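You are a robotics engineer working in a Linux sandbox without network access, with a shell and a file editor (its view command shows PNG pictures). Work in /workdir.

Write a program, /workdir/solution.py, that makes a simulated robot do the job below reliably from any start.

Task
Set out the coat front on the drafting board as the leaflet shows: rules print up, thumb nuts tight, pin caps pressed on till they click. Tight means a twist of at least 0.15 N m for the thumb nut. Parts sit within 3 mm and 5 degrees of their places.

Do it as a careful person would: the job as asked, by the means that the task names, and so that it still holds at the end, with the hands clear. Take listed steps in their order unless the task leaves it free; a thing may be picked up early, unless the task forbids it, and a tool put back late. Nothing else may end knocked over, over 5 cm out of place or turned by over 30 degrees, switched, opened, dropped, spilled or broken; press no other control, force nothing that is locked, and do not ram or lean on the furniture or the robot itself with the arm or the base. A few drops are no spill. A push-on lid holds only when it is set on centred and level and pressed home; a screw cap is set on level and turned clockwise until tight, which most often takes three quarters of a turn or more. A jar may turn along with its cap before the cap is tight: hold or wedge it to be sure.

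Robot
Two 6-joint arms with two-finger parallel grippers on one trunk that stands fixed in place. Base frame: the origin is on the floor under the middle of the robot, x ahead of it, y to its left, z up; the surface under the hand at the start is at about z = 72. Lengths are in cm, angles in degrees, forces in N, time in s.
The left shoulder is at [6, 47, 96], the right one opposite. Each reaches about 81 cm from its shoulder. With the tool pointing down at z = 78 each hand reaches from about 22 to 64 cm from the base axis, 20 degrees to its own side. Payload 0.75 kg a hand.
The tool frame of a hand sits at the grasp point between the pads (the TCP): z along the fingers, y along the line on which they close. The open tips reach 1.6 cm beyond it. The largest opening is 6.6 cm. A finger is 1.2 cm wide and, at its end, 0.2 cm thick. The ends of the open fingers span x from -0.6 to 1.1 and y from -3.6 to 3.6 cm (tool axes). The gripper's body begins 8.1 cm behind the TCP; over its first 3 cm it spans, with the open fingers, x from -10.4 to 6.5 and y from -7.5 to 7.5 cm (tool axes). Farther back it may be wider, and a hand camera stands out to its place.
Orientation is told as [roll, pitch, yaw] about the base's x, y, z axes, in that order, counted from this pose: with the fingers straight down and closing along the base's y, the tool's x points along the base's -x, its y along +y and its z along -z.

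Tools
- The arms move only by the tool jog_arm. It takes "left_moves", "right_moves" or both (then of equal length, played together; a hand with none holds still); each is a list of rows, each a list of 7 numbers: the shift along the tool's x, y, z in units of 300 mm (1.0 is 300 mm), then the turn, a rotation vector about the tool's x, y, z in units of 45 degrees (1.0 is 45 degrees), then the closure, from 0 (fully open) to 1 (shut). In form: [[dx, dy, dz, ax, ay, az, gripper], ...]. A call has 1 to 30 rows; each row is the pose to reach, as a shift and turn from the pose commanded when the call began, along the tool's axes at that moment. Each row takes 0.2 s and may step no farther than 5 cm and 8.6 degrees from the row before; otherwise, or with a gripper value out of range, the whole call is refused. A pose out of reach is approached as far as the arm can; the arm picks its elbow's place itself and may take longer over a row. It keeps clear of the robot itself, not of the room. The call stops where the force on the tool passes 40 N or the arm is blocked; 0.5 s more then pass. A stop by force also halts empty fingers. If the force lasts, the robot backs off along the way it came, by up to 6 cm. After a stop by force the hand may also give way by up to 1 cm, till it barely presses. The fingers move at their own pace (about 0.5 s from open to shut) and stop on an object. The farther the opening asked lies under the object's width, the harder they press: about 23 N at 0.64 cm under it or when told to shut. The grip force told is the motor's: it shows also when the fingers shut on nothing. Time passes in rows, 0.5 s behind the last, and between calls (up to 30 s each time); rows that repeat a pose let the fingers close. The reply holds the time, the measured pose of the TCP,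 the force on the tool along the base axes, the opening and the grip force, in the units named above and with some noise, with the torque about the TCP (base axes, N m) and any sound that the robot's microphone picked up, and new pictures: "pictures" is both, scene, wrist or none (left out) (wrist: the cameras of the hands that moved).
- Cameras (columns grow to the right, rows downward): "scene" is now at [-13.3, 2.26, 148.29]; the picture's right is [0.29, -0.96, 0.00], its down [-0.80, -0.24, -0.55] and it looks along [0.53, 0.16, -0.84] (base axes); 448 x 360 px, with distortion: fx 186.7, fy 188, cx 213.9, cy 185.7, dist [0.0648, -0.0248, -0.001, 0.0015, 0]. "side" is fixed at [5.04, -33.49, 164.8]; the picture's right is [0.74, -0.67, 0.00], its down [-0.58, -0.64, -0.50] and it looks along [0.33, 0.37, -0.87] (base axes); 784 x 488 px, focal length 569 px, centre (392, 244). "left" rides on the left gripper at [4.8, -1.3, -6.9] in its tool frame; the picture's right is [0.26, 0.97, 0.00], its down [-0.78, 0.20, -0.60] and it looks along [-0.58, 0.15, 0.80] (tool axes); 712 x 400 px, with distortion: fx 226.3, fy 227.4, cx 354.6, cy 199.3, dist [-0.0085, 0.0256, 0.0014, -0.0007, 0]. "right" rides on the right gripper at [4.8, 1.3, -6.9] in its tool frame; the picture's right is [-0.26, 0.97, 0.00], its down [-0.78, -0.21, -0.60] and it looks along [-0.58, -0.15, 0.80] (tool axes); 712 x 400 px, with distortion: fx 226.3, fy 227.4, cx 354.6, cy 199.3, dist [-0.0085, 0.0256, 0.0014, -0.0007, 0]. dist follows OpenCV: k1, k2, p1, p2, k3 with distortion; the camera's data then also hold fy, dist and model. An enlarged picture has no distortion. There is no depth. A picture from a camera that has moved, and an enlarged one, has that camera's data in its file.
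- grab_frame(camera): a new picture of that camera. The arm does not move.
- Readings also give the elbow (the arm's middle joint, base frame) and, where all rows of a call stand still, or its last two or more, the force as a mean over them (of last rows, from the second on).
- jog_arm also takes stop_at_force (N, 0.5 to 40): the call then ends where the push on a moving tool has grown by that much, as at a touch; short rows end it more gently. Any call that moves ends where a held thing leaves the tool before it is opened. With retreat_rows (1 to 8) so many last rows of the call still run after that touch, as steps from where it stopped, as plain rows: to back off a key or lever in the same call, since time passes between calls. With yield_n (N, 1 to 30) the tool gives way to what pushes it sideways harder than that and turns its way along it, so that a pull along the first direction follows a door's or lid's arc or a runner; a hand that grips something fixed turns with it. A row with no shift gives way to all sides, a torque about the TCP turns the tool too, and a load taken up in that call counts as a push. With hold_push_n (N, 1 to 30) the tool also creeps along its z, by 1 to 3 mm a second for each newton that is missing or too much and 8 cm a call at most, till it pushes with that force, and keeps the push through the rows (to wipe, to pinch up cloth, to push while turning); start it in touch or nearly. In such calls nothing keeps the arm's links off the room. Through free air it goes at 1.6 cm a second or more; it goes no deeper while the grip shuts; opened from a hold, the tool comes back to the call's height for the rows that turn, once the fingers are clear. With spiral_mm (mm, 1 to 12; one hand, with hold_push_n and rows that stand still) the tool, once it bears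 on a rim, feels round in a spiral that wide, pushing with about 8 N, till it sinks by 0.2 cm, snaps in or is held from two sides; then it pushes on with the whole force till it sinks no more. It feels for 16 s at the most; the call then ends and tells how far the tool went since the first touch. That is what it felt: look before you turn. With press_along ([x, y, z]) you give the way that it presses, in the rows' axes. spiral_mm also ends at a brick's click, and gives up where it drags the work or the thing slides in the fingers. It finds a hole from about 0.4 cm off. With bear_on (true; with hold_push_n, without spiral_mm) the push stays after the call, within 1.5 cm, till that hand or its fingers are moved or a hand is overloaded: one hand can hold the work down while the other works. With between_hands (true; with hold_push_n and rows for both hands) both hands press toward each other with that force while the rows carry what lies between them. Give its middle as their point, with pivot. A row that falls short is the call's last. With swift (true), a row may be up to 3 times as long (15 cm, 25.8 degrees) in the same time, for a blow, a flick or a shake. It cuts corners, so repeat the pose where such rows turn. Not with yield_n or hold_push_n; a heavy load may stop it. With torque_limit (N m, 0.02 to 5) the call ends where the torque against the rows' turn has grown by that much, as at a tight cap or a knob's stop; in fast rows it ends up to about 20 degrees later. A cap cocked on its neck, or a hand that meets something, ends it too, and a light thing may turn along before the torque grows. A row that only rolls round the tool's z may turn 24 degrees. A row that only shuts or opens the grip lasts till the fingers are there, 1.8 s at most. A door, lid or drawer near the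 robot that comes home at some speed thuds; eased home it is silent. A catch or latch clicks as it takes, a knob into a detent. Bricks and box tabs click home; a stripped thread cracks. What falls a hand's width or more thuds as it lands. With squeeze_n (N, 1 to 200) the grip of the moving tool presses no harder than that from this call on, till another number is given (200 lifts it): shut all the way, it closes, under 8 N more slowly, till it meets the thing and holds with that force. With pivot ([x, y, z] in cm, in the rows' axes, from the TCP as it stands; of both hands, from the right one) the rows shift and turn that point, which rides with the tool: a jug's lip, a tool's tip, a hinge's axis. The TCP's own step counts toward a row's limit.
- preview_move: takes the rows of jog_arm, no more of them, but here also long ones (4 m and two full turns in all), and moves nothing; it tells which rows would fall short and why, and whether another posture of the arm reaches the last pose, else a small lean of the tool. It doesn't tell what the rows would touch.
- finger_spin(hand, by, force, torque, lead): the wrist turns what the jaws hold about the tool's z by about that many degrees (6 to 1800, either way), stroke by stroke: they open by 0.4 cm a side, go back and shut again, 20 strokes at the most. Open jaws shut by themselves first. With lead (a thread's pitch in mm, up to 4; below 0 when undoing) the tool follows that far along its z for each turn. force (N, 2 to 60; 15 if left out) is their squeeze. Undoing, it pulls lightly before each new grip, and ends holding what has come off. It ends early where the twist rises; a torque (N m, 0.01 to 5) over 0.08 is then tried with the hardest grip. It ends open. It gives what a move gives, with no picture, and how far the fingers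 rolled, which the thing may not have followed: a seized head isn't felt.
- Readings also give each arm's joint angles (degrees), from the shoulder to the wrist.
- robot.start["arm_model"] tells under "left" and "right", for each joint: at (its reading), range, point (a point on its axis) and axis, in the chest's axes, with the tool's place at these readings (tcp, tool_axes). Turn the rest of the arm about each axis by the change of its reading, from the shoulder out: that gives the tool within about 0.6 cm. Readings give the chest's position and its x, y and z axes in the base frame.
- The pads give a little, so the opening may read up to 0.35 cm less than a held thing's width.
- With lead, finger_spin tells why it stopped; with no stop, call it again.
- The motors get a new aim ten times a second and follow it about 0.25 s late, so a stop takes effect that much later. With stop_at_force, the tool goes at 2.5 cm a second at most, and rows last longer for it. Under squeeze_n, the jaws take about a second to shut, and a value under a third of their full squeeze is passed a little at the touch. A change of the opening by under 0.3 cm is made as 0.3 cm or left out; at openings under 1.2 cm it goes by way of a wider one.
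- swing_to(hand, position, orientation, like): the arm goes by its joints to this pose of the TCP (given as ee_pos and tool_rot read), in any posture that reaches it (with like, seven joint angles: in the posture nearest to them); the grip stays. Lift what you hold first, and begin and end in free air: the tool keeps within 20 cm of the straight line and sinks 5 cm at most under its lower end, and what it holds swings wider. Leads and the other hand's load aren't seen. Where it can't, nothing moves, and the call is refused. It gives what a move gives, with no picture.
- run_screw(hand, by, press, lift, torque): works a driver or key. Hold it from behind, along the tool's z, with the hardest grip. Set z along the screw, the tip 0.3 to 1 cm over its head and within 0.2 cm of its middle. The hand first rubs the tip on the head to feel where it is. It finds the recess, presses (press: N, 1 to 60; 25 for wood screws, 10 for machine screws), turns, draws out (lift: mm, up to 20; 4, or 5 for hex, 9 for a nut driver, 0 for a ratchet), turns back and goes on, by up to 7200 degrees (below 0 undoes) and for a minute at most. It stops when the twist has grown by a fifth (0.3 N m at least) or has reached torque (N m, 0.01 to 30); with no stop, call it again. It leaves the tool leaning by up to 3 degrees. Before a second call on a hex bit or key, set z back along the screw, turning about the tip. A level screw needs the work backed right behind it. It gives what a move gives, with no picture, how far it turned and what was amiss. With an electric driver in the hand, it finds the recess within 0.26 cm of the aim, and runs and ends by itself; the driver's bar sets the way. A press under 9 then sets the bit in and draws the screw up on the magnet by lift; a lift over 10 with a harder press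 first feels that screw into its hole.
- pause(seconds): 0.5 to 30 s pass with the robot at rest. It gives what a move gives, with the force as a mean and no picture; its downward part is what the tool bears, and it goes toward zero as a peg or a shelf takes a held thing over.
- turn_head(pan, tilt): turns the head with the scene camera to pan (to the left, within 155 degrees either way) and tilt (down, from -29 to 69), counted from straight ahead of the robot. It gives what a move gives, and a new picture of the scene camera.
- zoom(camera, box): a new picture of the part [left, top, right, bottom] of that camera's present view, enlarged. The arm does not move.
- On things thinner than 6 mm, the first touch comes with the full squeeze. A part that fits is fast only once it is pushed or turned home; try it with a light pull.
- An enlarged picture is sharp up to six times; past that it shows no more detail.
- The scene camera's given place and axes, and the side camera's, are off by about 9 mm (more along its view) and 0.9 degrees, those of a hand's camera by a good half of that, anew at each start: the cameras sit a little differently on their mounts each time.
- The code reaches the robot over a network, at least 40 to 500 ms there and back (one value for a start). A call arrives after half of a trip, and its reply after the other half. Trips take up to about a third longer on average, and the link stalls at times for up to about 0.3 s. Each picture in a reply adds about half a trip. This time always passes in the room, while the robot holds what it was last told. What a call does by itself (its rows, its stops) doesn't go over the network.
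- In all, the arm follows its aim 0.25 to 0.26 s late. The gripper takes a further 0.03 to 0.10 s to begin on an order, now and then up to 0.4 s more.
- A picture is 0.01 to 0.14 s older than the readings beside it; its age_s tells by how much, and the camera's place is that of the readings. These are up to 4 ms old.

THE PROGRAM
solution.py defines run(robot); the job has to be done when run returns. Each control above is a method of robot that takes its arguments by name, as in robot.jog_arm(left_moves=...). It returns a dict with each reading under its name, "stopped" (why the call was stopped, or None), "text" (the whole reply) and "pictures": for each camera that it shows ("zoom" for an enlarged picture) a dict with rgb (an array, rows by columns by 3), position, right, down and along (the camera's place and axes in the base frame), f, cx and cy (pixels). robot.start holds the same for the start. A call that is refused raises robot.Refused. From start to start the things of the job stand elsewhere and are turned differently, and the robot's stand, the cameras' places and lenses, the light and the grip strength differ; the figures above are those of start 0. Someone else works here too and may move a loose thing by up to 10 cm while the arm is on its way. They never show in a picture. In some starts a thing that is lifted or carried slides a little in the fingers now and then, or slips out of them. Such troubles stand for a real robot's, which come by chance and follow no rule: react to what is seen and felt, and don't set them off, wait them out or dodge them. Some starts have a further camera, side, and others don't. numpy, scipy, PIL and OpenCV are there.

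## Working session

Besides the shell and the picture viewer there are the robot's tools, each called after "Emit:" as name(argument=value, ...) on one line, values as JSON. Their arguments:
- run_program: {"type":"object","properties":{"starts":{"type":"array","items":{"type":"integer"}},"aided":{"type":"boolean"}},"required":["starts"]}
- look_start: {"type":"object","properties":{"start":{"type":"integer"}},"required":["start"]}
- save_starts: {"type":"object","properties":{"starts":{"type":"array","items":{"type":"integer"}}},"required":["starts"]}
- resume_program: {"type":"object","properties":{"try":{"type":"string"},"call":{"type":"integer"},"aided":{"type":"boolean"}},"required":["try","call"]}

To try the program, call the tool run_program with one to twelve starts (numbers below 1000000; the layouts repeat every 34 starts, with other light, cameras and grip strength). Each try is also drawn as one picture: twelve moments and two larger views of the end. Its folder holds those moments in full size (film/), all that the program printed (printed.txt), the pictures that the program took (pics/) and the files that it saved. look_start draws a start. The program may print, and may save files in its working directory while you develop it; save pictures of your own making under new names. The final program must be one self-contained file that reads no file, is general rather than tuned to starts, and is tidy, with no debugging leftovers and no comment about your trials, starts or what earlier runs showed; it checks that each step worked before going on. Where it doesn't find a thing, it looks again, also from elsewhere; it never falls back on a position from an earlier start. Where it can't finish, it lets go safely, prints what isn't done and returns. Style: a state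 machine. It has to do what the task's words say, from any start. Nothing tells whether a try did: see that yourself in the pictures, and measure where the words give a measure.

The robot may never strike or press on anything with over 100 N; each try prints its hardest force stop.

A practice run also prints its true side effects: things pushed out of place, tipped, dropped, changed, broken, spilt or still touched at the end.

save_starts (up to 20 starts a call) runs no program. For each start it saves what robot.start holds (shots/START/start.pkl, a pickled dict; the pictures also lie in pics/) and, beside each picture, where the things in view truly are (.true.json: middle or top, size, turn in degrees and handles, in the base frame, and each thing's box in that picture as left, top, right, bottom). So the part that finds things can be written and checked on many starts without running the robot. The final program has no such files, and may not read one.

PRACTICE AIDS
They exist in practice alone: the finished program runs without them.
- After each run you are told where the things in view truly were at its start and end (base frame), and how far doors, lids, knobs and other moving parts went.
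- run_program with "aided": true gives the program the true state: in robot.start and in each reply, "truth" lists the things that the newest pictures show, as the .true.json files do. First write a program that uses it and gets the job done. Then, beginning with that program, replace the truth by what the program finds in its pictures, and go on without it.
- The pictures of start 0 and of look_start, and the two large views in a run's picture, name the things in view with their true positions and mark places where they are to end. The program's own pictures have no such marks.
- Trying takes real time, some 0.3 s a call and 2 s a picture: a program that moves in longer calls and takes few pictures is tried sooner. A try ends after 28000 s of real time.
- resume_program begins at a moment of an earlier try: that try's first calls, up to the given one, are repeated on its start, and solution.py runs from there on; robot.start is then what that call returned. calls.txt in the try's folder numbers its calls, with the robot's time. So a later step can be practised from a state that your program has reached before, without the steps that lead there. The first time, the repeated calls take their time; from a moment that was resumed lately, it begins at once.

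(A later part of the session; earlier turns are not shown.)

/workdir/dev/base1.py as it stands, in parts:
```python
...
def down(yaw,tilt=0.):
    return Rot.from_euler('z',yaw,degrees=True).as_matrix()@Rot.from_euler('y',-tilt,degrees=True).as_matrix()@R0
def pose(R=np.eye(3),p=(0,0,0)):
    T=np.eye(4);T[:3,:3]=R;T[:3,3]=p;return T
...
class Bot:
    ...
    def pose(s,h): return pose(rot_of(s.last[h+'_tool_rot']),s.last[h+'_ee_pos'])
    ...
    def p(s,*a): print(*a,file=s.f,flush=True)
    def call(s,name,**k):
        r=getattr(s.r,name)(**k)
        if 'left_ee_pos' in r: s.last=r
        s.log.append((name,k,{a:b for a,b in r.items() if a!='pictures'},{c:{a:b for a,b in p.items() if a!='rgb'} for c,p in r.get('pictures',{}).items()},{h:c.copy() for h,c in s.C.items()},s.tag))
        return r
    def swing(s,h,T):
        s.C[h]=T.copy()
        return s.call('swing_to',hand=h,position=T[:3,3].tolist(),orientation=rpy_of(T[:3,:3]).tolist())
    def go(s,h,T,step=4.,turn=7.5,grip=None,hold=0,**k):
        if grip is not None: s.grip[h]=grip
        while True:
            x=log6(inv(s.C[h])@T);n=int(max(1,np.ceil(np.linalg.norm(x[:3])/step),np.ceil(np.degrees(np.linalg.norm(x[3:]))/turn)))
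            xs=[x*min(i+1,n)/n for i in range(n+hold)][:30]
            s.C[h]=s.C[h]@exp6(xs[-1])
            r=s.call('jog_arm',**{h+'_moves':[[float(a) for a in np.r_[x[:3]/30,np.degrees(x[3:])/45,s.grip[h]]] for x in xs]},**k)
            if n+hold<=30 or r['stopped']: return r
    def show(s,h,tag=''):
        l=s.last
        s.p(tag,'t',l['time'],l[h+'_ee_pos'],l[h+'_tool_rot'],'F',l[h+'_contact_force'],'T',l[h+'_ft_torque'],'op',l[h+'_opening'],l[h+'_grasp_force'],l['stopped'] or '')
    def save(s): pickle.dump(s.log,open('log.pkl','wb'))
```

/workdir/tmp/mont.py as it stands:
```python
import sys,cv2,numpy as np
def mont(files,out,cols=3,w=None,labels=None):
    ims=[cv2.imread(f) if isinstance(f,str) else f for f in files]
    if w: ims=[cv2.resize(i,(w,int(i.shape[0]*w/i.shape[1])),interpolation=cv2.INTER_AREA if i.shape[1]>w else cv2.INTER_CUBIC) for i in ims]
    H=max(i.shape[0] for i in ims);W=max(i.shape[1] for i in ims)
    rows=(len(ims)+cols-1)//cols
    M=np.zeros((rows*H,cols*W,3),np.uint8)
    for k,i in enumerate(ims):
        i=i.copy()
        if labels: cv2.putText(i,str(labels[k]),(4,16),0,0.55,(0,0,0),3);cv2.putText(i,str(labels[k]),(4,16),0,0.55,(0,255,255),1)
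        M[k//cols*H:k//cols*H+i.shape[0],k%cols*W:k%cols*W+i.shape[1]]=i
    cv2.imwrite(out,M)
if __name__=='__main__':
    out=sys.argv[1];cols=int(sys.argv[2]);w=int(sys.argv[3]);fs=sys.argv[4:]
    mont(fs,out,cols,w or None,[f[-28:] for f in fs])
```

View /workdir/start0/pics/000_side.png

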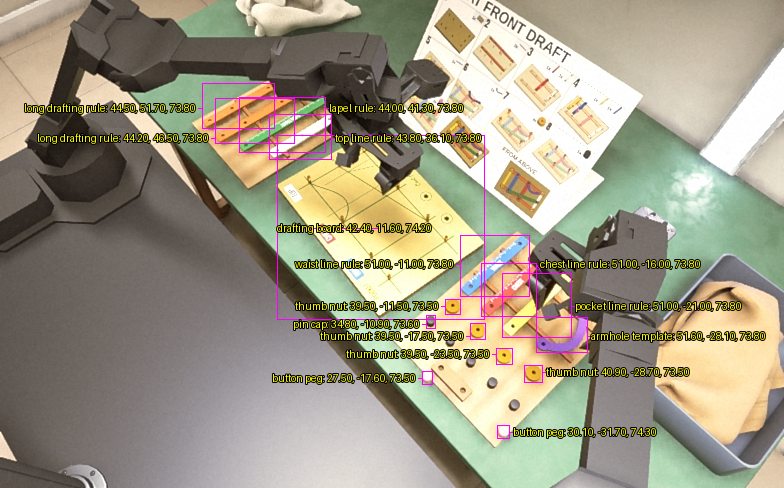

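```bash
cd /workdir; cat tmp/truth.py; python3 tmp/truth.py | head -60; cat shots/0/pics/000_side.true.json | head -c 3000
```

```text
import json,glob,sys
for s in range(34):
    try: fs=sorted(glob.glob(f'shots/{s}/pics/*.true.json'))
    except: continue
    if not fs: continue
    seen={}
    for f in fs:
        for t in json.load(open(f))['things']:
            seen[(t['name'],tuple(t['centre']))]=t
    print('---',s,[f.split('_')[-1].split('.')[0] for f in fs])
    print('; '.join(f"{t['name'].replace(' rule','').replace('drafting ','').replace(' line','')} {t['centre'][0]:.0f},{t['centre'][1]:.0f},{t['centre'][2]} y{t['yaw']:.0f}"+(f" T{t['tilt']}" if t['tilt'] else '') for t in seen.values()))
--- 0 ['left', 'right', 'scene', 'side']
board 42,12,74.2 y85; long drafting 44,52,73.8 y-2; long drafting 44,46,73.8 y-2; top 44,36,73.8 y-2; chest 51,-16,73.8 y0; waist 51,-11,73.8 y0; pocket 51,-21,73.8 y0; lapel 44,41,73.8 y-2; armhole template 52,-28,73.8 y0; button peg 30,-32,74.3 y168; button peg 28,-18,73.5 y36; thumb nut 40,-12,73.5 y90; thumb nut 40,-18,73.5 y90; thumb nut 40,-24,73.5 y90; thumb nut 41,-29,73.5 y-175; pin cap 35,-11,73.6 y90
--- 1 ['left', 'right', 'scene', 'side']
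board 52,12,74.2 y-88; long drafting 48,50,73.8 y0; long drafting 48,45,73.8 y0; top 48,34,73.8 y0; chest 56,-16,73.8 y0; waist 56,-11,73.8 y0; pocket 56,-21,73.8 y0; lapel 48,40,73.8 y0; armhole template 57,-28,73.8 y0; button peg 34,-13,74.3 y176; button peg 36,-27,74.3 y102; thumb nut 44,-12,73.5 y90; thumb nut 44,-18,73.5 y90; thumb nut 44,-24,73.5 y90; thumb nut 44,-30,73.5 y90; pin cap 40,-11,73.6 y90
--- 2 ['left', 'right', 'scene', 'side']
board 44,12,74.2 y-6; long drafting 43,51,73.8 y-4; long drafting 43,46,73.8 y-4; top 42,36,73.8 y-4; chest 51,-15,73.8 y-2; waist 51,-10,73.8 y-2; pocket 50,-20,73.8 y-2; lapel 42,41,73.8 y-4; armhole template 51,-27,73.8 y-2; button peg 34,-22,73.6 y-79 T90; button peg 29,-26,74.3 y-88; thumb nut 39,-10,73.5 y88; thumb nut 39,-16,73.5 y88; thumb nut 39,-22,73.5 y88; thumb nut 39,-28,73.5 y88; pin cap 35,-9,73.6 y88
--- 3 ['left', 'right', 'scene', 'side']
board 46,17,74.2 y-96; long drafting 45,56,73.8 y-3; long drafting 45,51,73.8 y-3; top 44,41,73.8 y-3; chest 51,-11,73.8 y0; waist 51,-6,73.8 y0; pocket 51,-16,73.8 y0; lapel 44,46,73.8 y-3; armhole template 52,-23,73.8 y0; button peg 28,-7,73.5 y131; button peg 30,-34,73.5 y-63 T180; thumb nut 40,-6,73.5 y90; thumb nut 40,-12,73.5 y90; thumb nut 40,-18,73.5 y90; thumb nut 40,-24,73.5 y90; pin cap 35,-6,73.6 y90
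--- 4 ['left', 'right', 'scene', 'side']
board 56,12,74.2 y84; long drafting 55,52,73.8 y-3; long drafting 55,47,73.8 y-3; top 54,36,73.8 y-3; chest 61,-16,73.8 y0; waist 61,-11,73.8 y0; pocket 61,-21,73.8 y0; lapel 55,42,73.8 y-3; armhole template 62,-28,73.8 y0; button peg 36,-31,72.9 y-86 T66; button peg 40,-13,74.3 y-83; thumb nut 50,-12,73.5 y90; thumb nut 50,-18,73.5 y90; thumb nut 50,-24,73.5 y90; thumb nut 50,-30,73.5 y90; pin cap 45,-11,73.6 y90
--- 5 ['left', 'right', 'scene', 'side']
board 44,8,74.2 y-175; long drafting 42,50,73.8 y11; long drafting 44,45,73.8 y11; top 46,35,73.8 y11; chest 51,-16,73.8 y0; waist 51,-11,73.8 y0; pocket 51,-21,73.8 y0; lapel 44,40,73.8 y11; armhole template 52,-28,73.8 y0; button peg 27,-17,73.5 y139; button peg 28,-33,73.5 y123; thumb nut 40,-12,73.5 y90; thumb nut 40,-18,73.5 y90; thumb nut 40,-24,73.5 y90; thumb nut 40,-30,73.5 y90; pin cap 35,-11,73.6 y90
--- 6 ['left', 'right', 'scene', 'side']
board 39,18,74.2 y-92; long drafting 45,57,73.8 y1; long drafting 45,52,73.8 y1; top 46,41,73.8 y1; chest 51,-11,73.8 y0; waist 51,-6,73.8 y0; pocket 51,-16,73.8 y0; lapel 46,46,73.8 y1; armhole template 52,-23,73.8 y0; button peg 32,-4,74.3 y175; button peg 27,-11,73.5 y111; thumb nut 40,-6,73.5 y90; thumb nut 40,-12,73.5 y90; thumb nut 40,-18,73.5 y90; thumb nut 41,-25,73.5 y-9; pin cap 35,-6,73.6 y90
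--- 7 ['left', 'right', 'scene', 'side']
board 41,22,74.2 y-90; long drafting 43,60,73.8 y2; long drafting 43,55,73.8 y2; top 43,44,73.8 y2; chest 51,-6,73.8 y0; waist 51,-1,73.8 y0; pocket 51,-11,73.8 y0; lapel 43,50,73.8 y2; armhole template 52,-18,73.8 y0; button peg 28,-23,73.5 y-121; button peg 27,-20,73.5 y5; thumb nut 40,-2,73.5 y90; thumb nut 39,-6,73.5 y-152; thumb nut 40,-14,73.5 y90; thumb nut 40,-21,73.5 y-126; pin cap 35,-1,73.6 y90
--- 8 ['left', 'right', 'scene', 'side']
board 49,23,74.2 y-2; long drafting 49,56,73.8 y0; long drafting 49,51,73.8 y0; top 49,41,73.8 y0; chest 55,-10,73.8 y1; waist 55,-5,73.8 y1; pocket 55,-15,73.8 y1; lapel 49,46,73.8 y0; armhole template 56,-22,73.8 y1; button peg 36,-8,74.3 y159; button peg 33,-26,74.3 y-41; thumb nut 44,-7,73.5 y-72; thumb nut 44,-12,73.5 y91; thumb nut 44,-18,73.5 y91; thumb nut 44,-24,73.5 y91; pin cap 39,-5,73.6 y91
--- 9 ['left', 'right', 'scene', 'side']
board 48,17,74.2 y4; long drafting 49,55,73.8 y-9; long drafting 49,50,73.8 y-9; top 47,40,73.8 y-9; chest 56,-11,73.8 y0; waist 56,-6,73.8 y0; pocket 56,-16,73.8 y0; lapel 48,45,73.8 y-9; armhole template 57,-23,73.8 y0; button peg 34,-6,74.3 y-88; button peg 50,-28,73.5 y143; thumb nut 44,-6,73.5 y90; thumb nut 44,-12,73.5 y90; thumb nut 44,-18,73.5 y90; thumb nut 44,-24,73.5 y90; pin cap 40,-6,73.6 y90
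--- 10 ['left', 'right', 'scene', 'side']
board 46,22,74.2 y-91; long drafting 46,62,73.8 y-4; long drafting 45,56,73.8 y-4; top 45,46,73.8 y-4; chest 51,-6,73.8 y0; waist 51,-1,73.8 y0; pocket 51,-11,73.8 y0; lapel 45,51,73.8 y-4; armhole template 52,-18,73.8 y0; button peg 28,-20,73.6 y-94 T90; button peg 27,2,73.5 y6; thumb nut 40,-2,73.5 y90; thumb nut 40,-8,73.5 y90; thumb nut 40,-14,73.5 y90; thumb nut 40,-18,73.5 y57; pin cap 35,-1,73.6 y90
--- 11 ['left', 'right', 'scene', 'side']
board 44,11,74.2 y-178; long drafting 43,47,73.8 y-3; long drafting 43,42,73.8 y-3; top 42,31,73.8 y-3; chest 51,-21,73.8 y0; waist 51,-16,73.8 y0; pocket 51,-26,73.8 y0; lapel 43,36,73.8 y-3; armhole template 52,-33,73.8 y0; button peg 29,-13,73.5 y35; button peg 28,-34,74.3 y-20; thumb nut 40,-16,73.5 y90; thumb nut 40,-22,73.5 y90; thumb nut 40,-28,73.5 y90; thumb nut 40,-34,73.5 y90; pin cap 35,-16,73.6 y90
--- 12 ['left', 'right', 'scene', 'side']
board 48,15,74.2 y7; long drafting 50,51,73.8 y-3; long drafting 49,46,73.8 y-3; top 49,36,73.8 y-3; chest 56,-15,73.8 y1; waist 56,-10,73.8 y1; pocket 56,-20,73.8 y1; lapel 49,41,73.8 y-3; armhole template 57,-28,73.8 y1; button peg 35,-31,74.3 y-25; button peg 41,-33,73.5 y168; thumb nut 44,-11,73.5 y91; thumb nut 44,-17,73.5 y91; thumb nut 44,-23,73.5 y91; thumb nut 45,-30,73.5 y-73; pin cap 40,-10,73.6 y91
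--- 13 ['left', 'right', 'scene', 'side']
board 39,22,74.2 y-88; long drafting 46,61,73.8 y-1; long drafting 46,56,73.8 y-1; top 45,45,73.8 y-1; chest 51,-6,73.8 y0; waist 51,-1,73.8 y0; pocket 51,-11,73.8 y0; lapel 45,50,73.8 y-1; armhole template 52,-18,73.8 y0; button peg 28,1,74.3 y7; button peg 31,-20,74.3 y-80; thumb nut 40,-2,73.5 y90; thumb nut 40,-8,73.5 y90; thumb nut 40,-14,73.5 y90; thumb nut 40,-20,73.5 y90; pin cap 35,-1,73.6 y90
--- 14 ['left', 'right', 'scene', 'side']
board 42,11,74.2 y-91; long drafting 42,49,73.8 y-1; long drafting 42,44,73.8 y-1; top 42,33,73.8 y-1; chest 51,-16,73.8 y0; waist 51,-11,73.8 y0; pocket 51,-21,73.8 y0; lapel 42,38,73.8 y-1; armhole template 52,-28,73.8 y0; button peg 28,-24,74.3 y29; button peg 30,-12,74.3 y33; thumb nut 40,-12,73.5 y90; thumb nut 40,-18,73.5 y90; thumb nut 41,-25,73.5 y85; thumb nut 40,-30,73.5 y90; pin cap 35,-11,73.6 y90
--- 15 ['left', 'right', 'scene', 'side']
board 44,13,74.2 y-94; long drafting 46,52,73.8 y-1; long drafting 46,46,73.8 y-1; top 46,36,73.8 y-1; chest 51,-16,73.8 y0; waist 51,-11,73.8 y0; pocket 51,-21,73.8 y0; lapel 46,41,73.8 y-1; armhole template 52,-28,73.8 y0; button peg 27,-27,73.5 y-147; button peg 40,-33,73.5 y-34; thumb nut 40,-13,73.5 y-132; thumb nut 40,-18,73.5 y90; thumb nut 40,-24,73.5 y90; thumb nut 40,-28,73.5 y-172; pin cap 35,-11,73.6 y90
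--- 16 ['left', 'right', 'scene', 'side']
board 47,22,74.2 y-95; long drafting 44,61,73.8 y0; long drafting 44,56,73.8 y0; top 44,46,73.8 y0; chest 51,-6,73.8 y0; waist 51,-1,73.8 y0; pocket 51,-11,73.8 y0; lapel 44,51,73.8 y0; armhole template 52,-18,73.8 y0; button peg 28,1,74.3 y85; button peg 29,-18,74.3 y-81; thumb nut 40,-2,73.5 y90; thumb nut 40,-8,73.5 y90; thumb nut 40,-14,73.5 y90; thumb nut 40,-18,73.5 y-66; pin cap 35,-1,73.6 y90
--- 17 ['left', 'right', 'scene', 'side']
board 41,22,74.2 y-93; long drafting 42,62,73.8 y1; long drafting 42,56,73.8 y1; top 42,46,73.8 y1; chest 51,-6,73.8 y0; waist 51,-1,73.8 y0; pocket 51,-11,73.8 y0; lapel 42,51,73.8 y1; armhole template 52,-18,73.8 y0; button peg 28,-9,74.3 y-102; button peg 37,-23,73.5 y-173; thumb nut 40,-2,73.5 y90; thumb nut 40,-8,73.5 y90; thumb nut 40,-14,73.5 y90; thumb nut 40,-20,73.5 y90; pin cap 35,-1,73.6 y90
--- 18 ['left', 'right', 'scene', 'side']
board 41,12,74.2 y-90; long drafting 43,50,73.8 y-4; long drafting 42,45,73.8 y-4; top 42,35,73.8 y-4; chest 51,-16,73.8 y0; waist 51,-11,73.8 y0; pocket 51,-21,73.8 y0; lapel 42,40,73.8 y-4; armhole template 52,-28,73.8 y0; button peg 39,-33,73.5 y62; button peg 28,-17,74.3 y97; thumb nut 40,-12,73.5 y90; thumb nut 40,-18,73.5 y90; thumb nut 40,-24,73.5 y90; thumb nut 40,-30,73.5 y90; pin cap 35,-11,73.6 y90
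--- 19 ['left', 'right', 'scene', 'side']
board 52,6,74.2 y-91; long drafting 48,46,73.8 y-1; long drafting 48,41,73.8 y-1; top 48,31,73.8 y-1; chest 56,-21,73.8 y0; waist 56,-16,73.8 y0; pocket 56,-26,73.8 y0; lapel 48,36,73.8 y-1; armhole template 57,-33,73.8 y0; button peg 34,-42,72.8 y16 T90; button peg 36,-14,74.3 y-108; thumb nut 44,-16,73.5 y90; thumb nut 44,-22,73.5 y90; thumb nut 44,-28,73.5 y90; thumb nut 44,-34,73.5 y90; pin cap 40,-16,73.6 y90
--- 20 ['left', 'right', 'scene', 'side']
board 40,12,74.2 y-88; long drafting 41,51,73.8 y1; long drafting 42,46,73.8 y1; top 42,36,73.8 y1; chest 51,-16,73.8 y0; waist 51,-11,73.8 y0; pocket 51,-21,73.8 y0; lapel 42,41,73.8 y1; armhole template 52,-28,73.8 y0; button peg 30,-31,74.3 y-94; button peg 28,-25,74.3 y54; thumb nut 40,-12,73.5 y90; thumb nut 40,-18,73.5 y90; thumb nut 40,-24,73.5 y90; thumb nut 40,-30,73.5 y90; pin cap 35,-11,73.6 y90
--- 21 ['left', 'right', 'scene', 'side']
board 38,20,74.2 y-88; long drafting 44,60,73.8 y-5; long drafting 43,55,73.8 y-5; top 42,45,73.8 y-5; chest 51,-6,73.8 y0; waist 51,-1,73.8 y0; pocket 51,-11,73.8 y0; lapel 43,50,73.8 y-5; armhole template 52,-18,73.8 y0; button peg 30,-20,74.3 y129; button peg 28,-11,73.1 y88 T102; thumb nut 40,-2,73.5 y90; thumb nut 40,-8,73.5 y90; thumb nut 40,-14,73.5 y90; thumb nut 40,-21,73.5 y-14; pin cap 35,-1,73.6 y90
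--- 22 ['left', 'right', 'scene', 'side']
board 48,23,74.2 y-93; long drafting 49,62,73.8 y-2; long drafting 49,56,73.8 y-2; top 49,46,73.8 y-2; chest 56,-6,73.8 y0; waist 56,-1,73.8 y0; pocket 56,-11,73.8 y0; lapel 49,51,73.8 y-2; armhole template 57,-18,73.8 y0; button peg 32,-10,73.5 y130; button peg 36,-22,74.3 y-58; thumb nut 44,-2,73.5 y90; thumb nut 44,-8,73.5 y90; thumb nut 45,-14,73.5 y160; thumb nut 44,-20,73.5 y90; pin cap 40,-1,73.6 y90
--- 23 ['left', 'right', 'scene', 'side']
board 42,12,74.2 y-85; long drafting 45,52,73.8 y0; long drafting 45,46,73.8 y0; top 45,36,73.8 y0; chest 51,-16,73.8 y0; waist 51,-11,73.8 y0; pocket 51,-21,73.8 y0; lapel 45,41,73.8 y0; armhole template 52,-28,73.8 y0; button peg 30,-28,74.3 y-143; button peg 27,-22,73.5 y178; thumb nut 40,-12,73.5 y90; thumb nut 40,-17,73.5 y68; thumb nut 40,-24,73.5 y90; thumb nut 39,-28,73.5 y-12; pin cap 35,-11,73.6 y90
--- 24 ['left', 'right', 'scene', 'side']
board 44,21,74.2 y-88; long drafting 46,61,73.8 y-10; long drafting 45,56,73.8 y-10; top 43,46,73.8 y-10; chest 51,-6,73.8 y0; waist 51,-1,73.8 y0; pocket 51,-11,73.8 y0; lapel 44,51,73.8 y-10; armhole template 52,-18,73.8 y0; button peg 29,-5,74.3 y-67; button peg 30,-0,74.3 y101; thumb nut 40,-2,73.5 y90; thumb nut 40,-8,73.5 y90; thumb nut 40,-14,73.5 y90; thumb nut 41,-20,73.5 y122; pin cap 35,0,73.6 y-4
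--- 25 ['left', 'right', 'scene', 'side']
board 44,17,74.2 y-2; long drafting 43,52,73.8 y-6; long drafting 43,46,73.8 y-6; top 41,36,73.8 y-6; chest 51,-16,73.8 y0; waist 51,-11,73.8 y0; pocket 51,-21,73.8 y0; lapel 42,41,73.8 y-6; armhole template 52,-28,73.8 y0; button peg 30,-15,74.3 y96; button peg 36,-34,73.5 y-80; thumb nut 40,-10,73.5 y14; thumb nut 40,-18,73.5 y90; thumb nut 40,-24,73.5 y90; thumb nut 39,-28,73.5 y14; pin cap 35,-11,73.6 y90
--- 26 ['left', 'right', 'scene', 'side']
board 40,22,74.2 y-97; long drafting 45,61,73.8 y1; long drafting 45,56,73.8 y1; top 45,46,73.8 y1; chest 51,-6,73.8 y0; waist 51,-1,73.8 y0; pocket 51,-11,73.8 y0; lapel 45,51,73.8 y1; armhole template 52,-18,73.8 y0; button peg 28,-6,74.3 y-166; button peg 32,-30,72.8 y23 T90; thumb nut 40,-2,73.5 y90; thumb nut 40,-8,73.5 y90; thumb nut 40,-14,73.5 y90; thumb nut 40,-20,73.5 y90; pin cap 35,-1,73.6 y90
--- 27 ['left', 'right', 'scene', 'side']
board 47,13,74.2 y-90; long drafting 44,51,73.8 y0; long drafting 44,46,73.8 y0; top 44,36,73.8 y0; chest 51,-16,73.8 y0; waist 51,-11,73.8 y0; pocket 51,-21,73.8 y0; lapel 44,41,73.8 y0; armhole template 52,-28,73.8 y0; button peg 30,-9,74.3 y171; button peg 28,-23,73.1 y90 T103; thumb nut 40,-12,73.5 y90; thumb nut 40,-18,73.5 y90; thumb nut 40,-24,73.5 y90; thumb nut 40,-30,73.5 y90; pin cap 35,-11,73.6 y90
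--- 28 ['left', 'right', 'scene', 'side']
board 43,16,74.2 y-91; long drafting 44,56,73.8 y7; long drafting 45,51,73.8 y7; top 46,41,73.8 y7; chest 51,-11,73.8 y0; waist 51,-6,73.8 y0; pocket 51,-16,73.8 y0; lapel 45,46,73.8 y7; armhole template 52,-23,73.8 y0; button peg 30,-27,74.3 y-74; button peg 47,-31,72.8 y-177 T90; thumb nut 40,-6,73.5 y90; thumb nut 40,-12,73.5 y90; thumb nut 41,-20,73.5 y8; thumb nut 40,-24,73.5 y90; pin cap 35,-6,73.6 y90
--- 29 ['left', 'right', 'scene', 'side']
board 40,11,74.2 y87; long drafting 39,50,73.8 y1; long drafting 39,45,73.8 y1; top 40,34,73.8 y1; chest 46,-16,73.8 y0; waist 46,-11,73.8 y0; pocket 46,-21,73.8 y0; lapel 39,40,73.8 y1; armhole template 47,-28,73.8 y0; button peg 37,-33,73.5 y-156; button peg 26,-12,74.3 y125; thumb nut 34,-12,73.5 y90; thumb nut 34,-17,73.5 y45; thumb nut 34,-24,73.5 y90; thumb nut 34,-30,73.5 y90; pin cap 30,-11,73.6 y90
{"time_s": 0.0, "things": [{"name": "drafting board", "centre": [42.4, 11.6, 74.2], "size": [34.0, 24.0, 4.3], "yaw": 85.0, "tilt": 0, "foot_top_z": [72.0, 76.3], "box": [277, 135, 484, 319]}, {"name": "long drafting rule", "centre": [44.5, 51.7, 73.8], "size": [28.8, 2.0, 0.5], "yaw": -2.0, "tilt": 0, "foot_top_z": [73.6, 74.1], "box": [202, 83, 274, 128]}, {"name": "long drafting rule", "centre": [44.2, 46.5, 73.8], "size": [28.8, 2.0, 0.5], "yaw": -2.0, "tilt": 0, "foot_top_z": [73.6, 74.1], "box": [215, 98, 294, 143]}, {"name": "top line rule", "centre": [43.8, 36.1, 73.8], "size": [16.2, 2.0, 0.5], "yaw": -2.0, "tilt": 0, "foot_top_z": [73.6, 74.1], "box": [269, 114, 331, 159]}, {"name": "chest line rule", "centre": [51.0, -16.0, 73.8], "size": [16.2, 2.0, 0.5], "yaw": 0.0, "tilt": 0, "foot_top_z": [73.6, 74.1], "box": [481, 263, 536, 316]}, {"name": "waist line rule", "centre":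 [51.0, -11.0, 73.8], "size": [16.2, 2.0, 0.5], "yaw": 0.0, "tilt": 0, "foot_top_z": [73.6, 74.1], "box": [460, 235, 529, 296]}, {"name": "pocket line rule", "centre": [51.0, -21.0, 73.8], "size": [16.2, 2.0, 0.5], "yaw": 0.0, "tilt": 0, "foot_top_z": [73.6, 74.1], "box": [502, 273, 571, 337]}, {"name": "lapel rule", "centre": [44.0, 41.3, 73.8], "size": [23.9, 2.0, 0.5], "yaw": -2.0, "tilt": 0, "foot_top_z": [73.6, 74.1], "box": [239, 97, 325, 152]}, {"name": "armhole template", "centre": [51.6, -28.1, 73.8], "size": [13.5, 5.1, 0.5], "yaw": 0.0, "tilt": 0, "foot_top_z": [73.6, 74.1], "box": [536, 317, 587, 352]}, {"name": "button peg", "centre": [30.1, -31.7, 74.3], "size": [1.6, 1.6, 3.0], "yaw": 168.0, "tilt": 0, "foot_top_z": [72.8, 75.8], "box": [497, 425, 509, 438]}, {"name": "button peg", "centre": [27.5, -17.6, 73.5], "size": [1.6, 1.6, 3.0], "yaw": 36.0, "tilt": 0, "foot_top_z": [72.0, 75.0], "box": [422, 371, 432, 384]}, {"name": "thumb nut", "centre": [39.5, -11.5, 73.5], "size": [2.6, 2.6, 1.5], "yaw": 90.0, "tilt": 0, "foot_top_z": [72.8, 74.3], "box": [445, 299, 460, 314]}, {"name": "thumb nut", "centre": [39.5, -17.5, 73.5], "size": [2.6, 2.6, 1.5], "yaw": 90.0, "tilt": 0, "foot_top_z": [72.8, 74.3], "box": [470, 323, 485, 339]}, {"name": "thumb nut", "centre": [39.5, -23.5, 73.5], "size": [2.6, 2.6, 1.5], "yaw": 90.0, "tilt": 0, "foot_top_z": [72.8, 74.3], "box": [496, 348, 512, 364]}, {"name": "thumb nut", "centre": [40.9, -28.7, 73.5], "size": [2.6, 2.6, 1.5], "yaw": -175.0, "tilt": 0, "foot_top_z": [72.8, 74.3], "box": [524, 365, 542, 382]}, {"name": "pin cap", "centre": [34.8, -10.9, 73.6], "size": [1.6, 1.6, 1.7], "yaw": 90.0, "tilt": 0, "foot_top_z": [72.8, 74.5], "box": [426, 315, 435, 328]}]}
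```

```bash
cd /workdir; python3 tmp/mont.py tmp/m1.png 2 0 shots/0/pics/000_scene.png shots/0/pics/000_left.png shots/0/pics/000_right.png shots/4/pics/000_scene.png
```

```text
(no output)
```

View /workdir/tmp/m1.png

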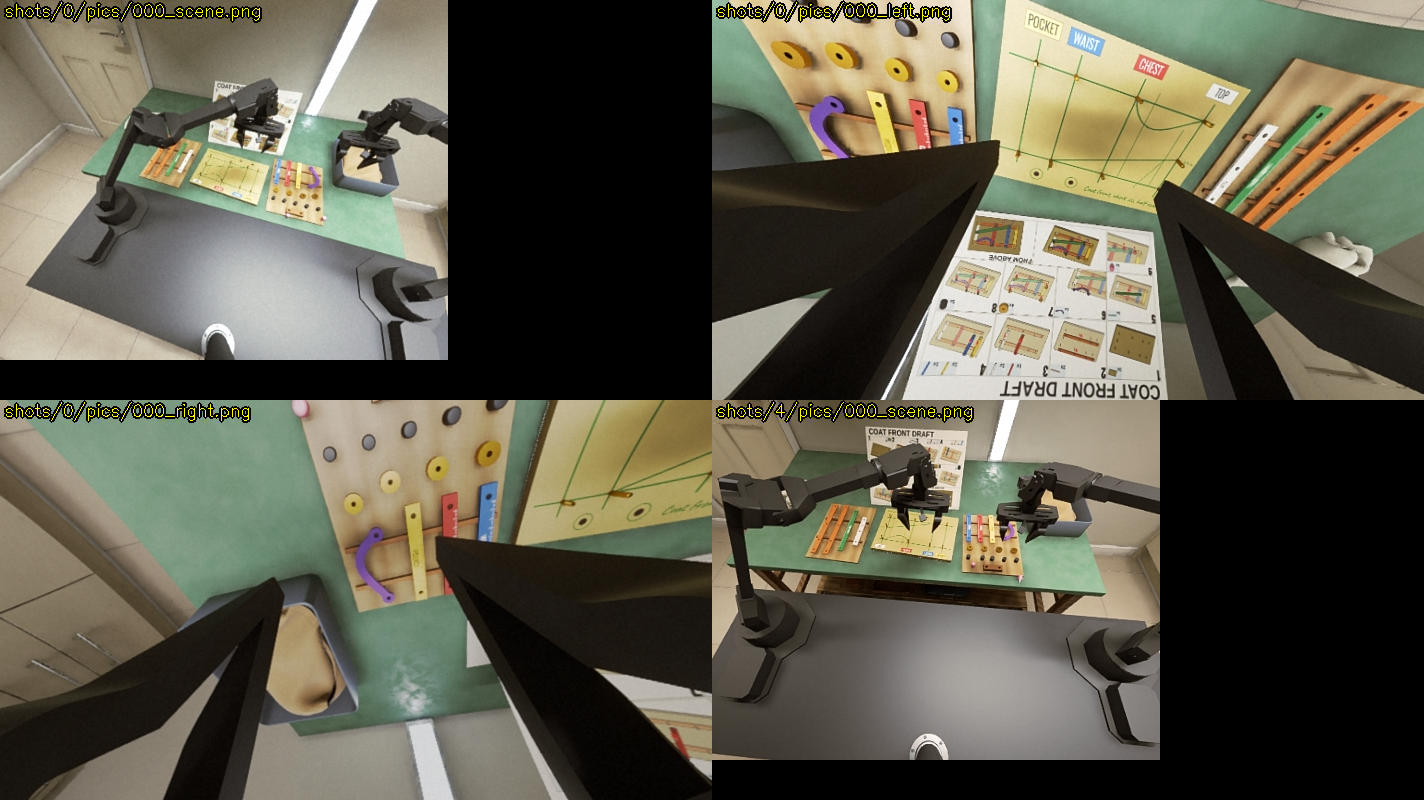

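```bash
cd /workdir; cat dev/base1.py > solution.py; cat >> solution.py <<'E'

def run(robot):
    b=Bot(robot)
    def tr():
        r=b.call('grab_frame',camera='scene')
        b.p([(t['name'],t['centre'],t['yaw']) for t in r['truth'] if t['name'] in('drafting board','chest line rule','top line rule')])
    b.p(robot.start['text'])
    tr()
    h='left'
    b.swing(h,pose(down(0),(36,22,90)))
    b.go(h,pose(down(0),(36,22,84)),grip=1.)
    # push the board from its front edge
    b.go(h,pose(down(0),(29.0,20,80)),hold=2,pictures='both');b.show(h,'above')
    r=b.go(h,pose(down(0),(29.0,20,74.3)),step=1,pictures='both');b.show(h,'low');b.p(r['text'])
    for k in range(6):
        r=b.go(h,pose(down(0),(31+2*k,20,74.3)),step=.5,hold=2);b.show(h,'push');tr()
    b.go(h,pose(down(0),(38,20,84)),pictures='both')
    b.go(h,pose(down(0),(30,30,95)))
    h='right'
    b.go(h,pose(down(0),(36,-40,84)),grip=1.)
    r=b.go(h,pose(down(0),(36,-40,70)),step=.7,stop_at_force=12,pictures='both');b.show(h,'touch');b.p(r['text'])
    b.C[h]=b.pose(h)
    T=b.pose(h);T[2,3]+=1.0
    b.go(h,T,hold=2);b.show(h,'up')
    for k in range(5):
        T[1,3]+=2
        r=b.go(h,T,step=.5,hold=2);b.show(h,'push');tr()
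    T[2,3]+=10;b.go(h,T,pictures='both')
    b.save()
E
```

```text
(no output)
```

Emit:
run_program(starts=[15], aided=true)

```text
start 15: the program ran to its end; ended at 45 s after 33 calls; force stops 2, the hardest at 40 N; side effects: none; picture: runs/011_start15/film.png
truly, at the start (base frame, cm): drafting board middle [44.0, 12.9, 74.2], turned -94.0 degrees; long drafting rule middle [46.3, 51.5, 73.8], turned -1.0 degrees; long drafting rule middle [46.2, 46.3, 73.8], turned -1.0 degrees; top line rule middle [46.1, 35.9, 73.8], turned -1.0 degrees; chest line rule middle [51.0, -16.0, 73.8], turned 0.0 degrees; waist line rule middle [51.0, -11.0, 73.8], turned 0.0 degrees; pocket line rule middle [51.0, -21.0, 73.8], turned 0.0 degrees; lapel rule middle [46.1, 41.1, 73.8], turned -1.0 degrees; armhole template middle [51.6, -28.1, 73.8], turned 0.0 degrees; button peg middle [27.1, -27.0, 73.5], turned -147.0 degrees; button peg middle [39.8, -32.9, 73.5], turned -34.0 degrees; thumb nut middle [39.8, -13.1, 73.5], turned -132.0 degrees; thumb nut middle [39.5, -17.5, 73.5], turned 90.0 degrees; thumb nut middle [39.5, -23.5, 73.5], turned 90.0 degrees; thumb nut middle [40.1, -27.5, 73.5], turned -172.0 degrees; pin cap middle [34.8, -10.9, 73.6], turned 90.0 degrees
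truly, at the end (base frame, cm): drafting board middle [44.0, 12.9, 74.2], turned -95.0 degrees; long drafting rule middle [46.3, 51.5, 73.8], turned -1.0 degrees; long drafting rule middle [46.2, 46.3, 73.8], turned -1.0 degrees; top line rule middle [46.1, 35.9, 73.8], turned -1.0 degrees; chest line rule middle [51.0, -16.0, 73.8], turned 0.0 degrees; waist line rule middle [51.0, -11.0, 73.8], turned 0.0 degrees; pocket line rule middle [51.0, -21.0, 73.8], turned 0.0 degrees; lapel rule middle [46.1, 41.1, 73.8], turned -1.0 degrees; armhole template middle [51.6, -28.1, 73.8], turned 0.0 degrees; button peg middle [27.1, -27.0, 73.5], turned -147.0 degrees; button peg middle [39.8, -32.9, 73.5], turned -34.0 degrees; thumb nut middle [39.8, -13.1, 73.5], turned -132.0 degrees; thumb nut middle [39.5, -17.5, 73.5], turned 90.0 degrees; thumb nut middle [39.5, -23.5, 73.5], turned 90.0 degrees; thumb nut middle [40.1, -27.5, 73.5], turned -172.0 degrees; pin cap middle [34.8, -10.9, 73.6], turned 90.0 degrees
```

```bash
cd /workdir; d=$(ls -d runs/* | tail -1); echo $d; cut -c1-700 $d/out.txt
```

```text
runs/011_start15
time: 0.0
left_ee_pos: [34.74, 6.45, 100.87]
left_tool_rot: [1.1, 0.8, -0.2]
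left_contact_force: [0.6, -0.1, -0.5]
left_ft_torque: [0.0, 0.04, -0.02]
left_opening: 6.61
left_grasp_force: 0.0
left_joint angles: [54.7, 30.2, 0.0, 56.2, 0.1, 95.0, 54.4]
left_elbow: [17.7, 30.51, 118.9]
right_ee_pos: [35.41, -21.97, 96.71]
right_tool_rot: [-0.6, 0.8, 0.3]
right_contact_force: [0.3, 0.4, 0.2]
right_ft_torque: [-0.03, -0.02, -0.01]
right_opening: 6.61
right_grasp_force: 0.1
right_joint angles: [40.3, 8.1, 0.0, 97.8, 0.1, 75.2, 39.9]
right_elbow: [13.69, -40.51, 124.9]
chest position: [-0.02, -0.0, 96.0]
chest axes: [[1.0, 0.0004, 0.0], [-0.0004, 1.0, 0.0], [0.0, 0.0, 1.0]]
head pan, tilt: [10.5, 61.9]
[('drafting board', [44.0, 12.9, 74.2], -94.0), ('top line rule', [46.1, 35.9, 73.8], -1.0), ('chest line rule', [51.0, -16.0, 73.8], 0.0)]
above t 4.9 [29.01, 20.47, 79.59] [0.8, 0.7, -0.1] F [4.3, -3.5, -1.2] T [0.04, 0.09, -0.04] op 0.0 26.1 
low t 7.0 [28.99, 20.34, 74.15] [0.5, 0.4, 0.0] F [1.1, 1.5, 3.1] T [0.07, 0.09, -0.1] op 0.0 26.3 
time: 7.0
left_ee_pos: [28.99, 20.34, 74.15]
left_tool_rot: [0.5, 0.4, 0.0]
left_contact_force: [1.1, 1.5, 3.1]
left_ft_torque: [0.07, 0.09, -0.1]
left_opening: 0.0
left_grasp_force: 26.3
left_joint angles: [49.2, 28.4, 0.0, 119.6, 0.0, 32.6, 49.1]
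left_elbow: [18.68, 32.2, 119.61]
right_ee_pos: [35.4, -21.98, 96.7]
right_tool_rot: [-0.6, 0.9, 0.3]
right_contact_force: [-0.1, -0.3, -0.4]
right_ft_torque: [0.03, 0.0, 0.02]
right_opening: 6.61
right_grasp_force: 0.0
right_joint angles: [40.3, 8.1, 0.0, 97.8, 0.1, 75.2, 39.9]
right_elbow: [13.69, -40.51, 124.9]
left joints allow a turn about the tool's z of: [220.0, -120.0]
chest position: [-0.02, -0.0, 96.0]
chest axes: [[1.0, 0.0, 0.0], [0.0, 1.0, 0.0], [0.0, 0.0, 1.0]]
head pan, tilt: [10.5, 61.9]
push t 9.1 [30.33, 20.39, 73.93] [0.8, 0.7, -0.1] F [-6.6, 5.4, 3.9] T [-0.08, -0.08, 0.22] op 0.0 25.8 
[('drafting board', [44.0, 12.9, 74.2], -94.0), ('top line rule', [46.1, 35.9, 73.8], -1.0), ('chest line rule', [51.0, -16.0, 73.8], 0.0)]
push t 11.3 [31.51, 20.22, 73.89] [1.4, 1.5, -0.8] F [-14.1, 7.5, 9.2] T [-0.15, -0.2, 0.0] op 0.0 25.7 
[('drafting board', [44.0, 12.9, 74.2], -94.0), ('top line rule', [46.1, 35.9, 73.8], -1.0), ('chest line rule', [51.0, -16.0, 73.8], 0.0)]
push t 13.3 [31.57, 20.38, 73.95] [2.9, 3.7, -1.9] F [0.3, -1.0, 4.5] T [-0.06, 0.06, -0.08] op 0.0 0.0 stopped in row 6 (left hand): the force on the tool passed its limit at 40 N (the readings are from after the stop); the commanded pose is now the measured one
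[('drafting board', [44.0, 12.9, 74.2], -94.0), ('top line rule', [46.1, 35.9, 73.8], -1.0), ('chest line rule', [51.0, -16.0, 73.8], 0.0)]
push t 15.5 [31.64, 20.35, 73.94] [4.0, 5.3, -2.9] F [-22.2, 14.6, 16.9] T [-0.29, -0.34, -0.01] op 0.0 0.0 
[('drafting board', [44.0, 12.9, 74.2], -94.0), ('top line rule', [46.1, 35.9, 73.8], -1.0), ('chest line rule', [51.0, -16.0, 73.8], 0.0)]
push t 17.1 [31.62, 20.35, 73.95] [4.6, 6.5, -3.4] F [4.0, -2.8, 3.4] T [0.07, 0.11, -0.09] op 0.0 0.1 stopped in row 3 (left hand): the force on the tool passed its limit at 40 N (the readings are from after the stop); the commanded pose is now the measured one
[('drafting board', [44.0, 12.9, 74.2], -94.0), ('top line rule', [46.1, 35.9, 73.8], -1.0), ('chest line rule', [51.0, -16.0, 73.8], 0.0)]
push t 19.3 [31.67, 20.35, 73.96] [5.6, 8.1, -4.2] F [-19.9, 15.0, 15.3] T [-0.29, -0.35, -0.01] op 0.0 0.0 
[('drafting board', [44.0, 12.9, 74.2], -94.0), ('top line rule', [46.1, 35.9, 73.8], -1.0), ('chest line rule', [51.0, -16.0, 73.8], 0.0)]
touch t 30.3 [36.09, -39.71, 73.62] [0.5, -0.1, -0.2] F [-3.9, -1.6, 2.9] T [0.05, -0.14, 0.01] op 0.0 25.8 stopped in row 17 (right hand): the force on the tool changed by as much as was asked; the commanded pose now lies on the row's line, as far along as the tool got
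time: 30.3
left_ee_pos: [25.56, 29.08, 96.23]
left_tool_rot: [4.3, 6.1, -3.4]
left_contact_force: [1.9, -2.2, 0.7]
left_ft_torque: [0.06, 0.12, -0.02]
left_opening: 0.0
left_grasp_force: 0.0
left_joint angles: [42.1, -9.3, 0.0, 119.8, 0.5, 77.0, 38.3]
left_elbow: [6.81, 46.31, 126.6]
right_ee_pos: [36.09, -39.71, 73.62]
right_tool_rot: [0.5, -0.1, -0.2]
right_contact_force: [-3.9, -1.6, 2.9]
right_ft_torque: [0.05, -0.14, 0.01]
right_opening: 0.0
right_grasp_force: 25.8
right_joint angles: [13.3, 24.9, 0.0, 129.7, 1.1, 25.3, 12.4]
right_elbow: [23.5, -42.81, 120.7]
right joints allow a turn about the tool's z of: [160.0, -180.0]
chest position: [-0.02, 0.01, 96.0]
chest axes: [[1.0, 0.0, 0.0001], [0.0, 1.0, -0.0001], [-0.0001, 0.0001, 1.0]]
head pan, tilt: [10.5, 61.9]
stops so far: 2, the hardest at 40 N
stopped in row 17 (right hand): the force on the tool changed by as much as was asked; the commanded pose now lies on the row's line, as far along as the tool got
up t 31.9 [35.95, -39.7, 74.28] [0.4, 0.4, -0.2] F [4.3, 0.4, -6.9] T [0.03, -0.13, -0.07] op 0.0 25.2 
push t 33.9 [35.71, -37.79, 74.48] [0.4, 0.5, 0.0] F [-2.4, -2.1, -1.6] T [0.05, -0.05, 0.06] op 0.0 26.2 
[('drafting board', [44.0, 12.9, 74.2], -95.0), ('top line rule', [46.1, 35.9, 73.8], -1.0), ('chest line rule', [51.0, -16.0, 73.8], 0.0)]
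push t 36.1 [35.97, -35.87, 74.8] [0.5, 0.0, 0.0] F [-4.9, -3.1, 2.2] T [0.12, -0.12, 0.1] op 0.0 26.2 
[('drafting board', [44.0, 12.9, 74.2], -95.0), ('top line rule', [46.1, 35.9, 73.8], -1.0), ('chest line rule', [51.0, -16.0, 73.8], 0.0)]
push t 38.5 [35.97, -33.96, 74.76] [0.4, 0.0, 0.0] F [-6.1, -3.6, 3.0] T [0.04, -0.12, 0.05] op 0.0 25.8 
[('drafting board', [44.0, 12.9, 74.2], -95.0), ('top line rule', [46.1, 35.9, 73.8], -1.0), ('chest line rule', [51.0, -16.0, 73.8], 0.0)]
push t 40.7 [35.79, -31.89, 74.7] [0.4, 0.0, 0.0] F [-5.4, -3.7, 3.3] T [0.05, -0.13, 0.08] op 0.0 25.1 
[('drafting board', [44.0, 12.9, 74.2], -95.0), ('top line rule', [46.1, 35.9, 73.8], -1.0), ('chest line rule', [51.0, -16.0, 73.8], 0.0)]
push t 43.1 [35.94, -30.03, 74.77] [0.2, -0.1, 0.0] F [-3.1, -3.9, 4.3] T [-0.02, 0.04, 0.21] op 0.0 26.0 
[('drafting board', [44.0, 12.9, 74.2], -95.0), ('top line rule', [46.1, 35.9, 73.8], -1.0), ('chest line rule', [51.0, -16.0, 73.8], 0.0)]
```

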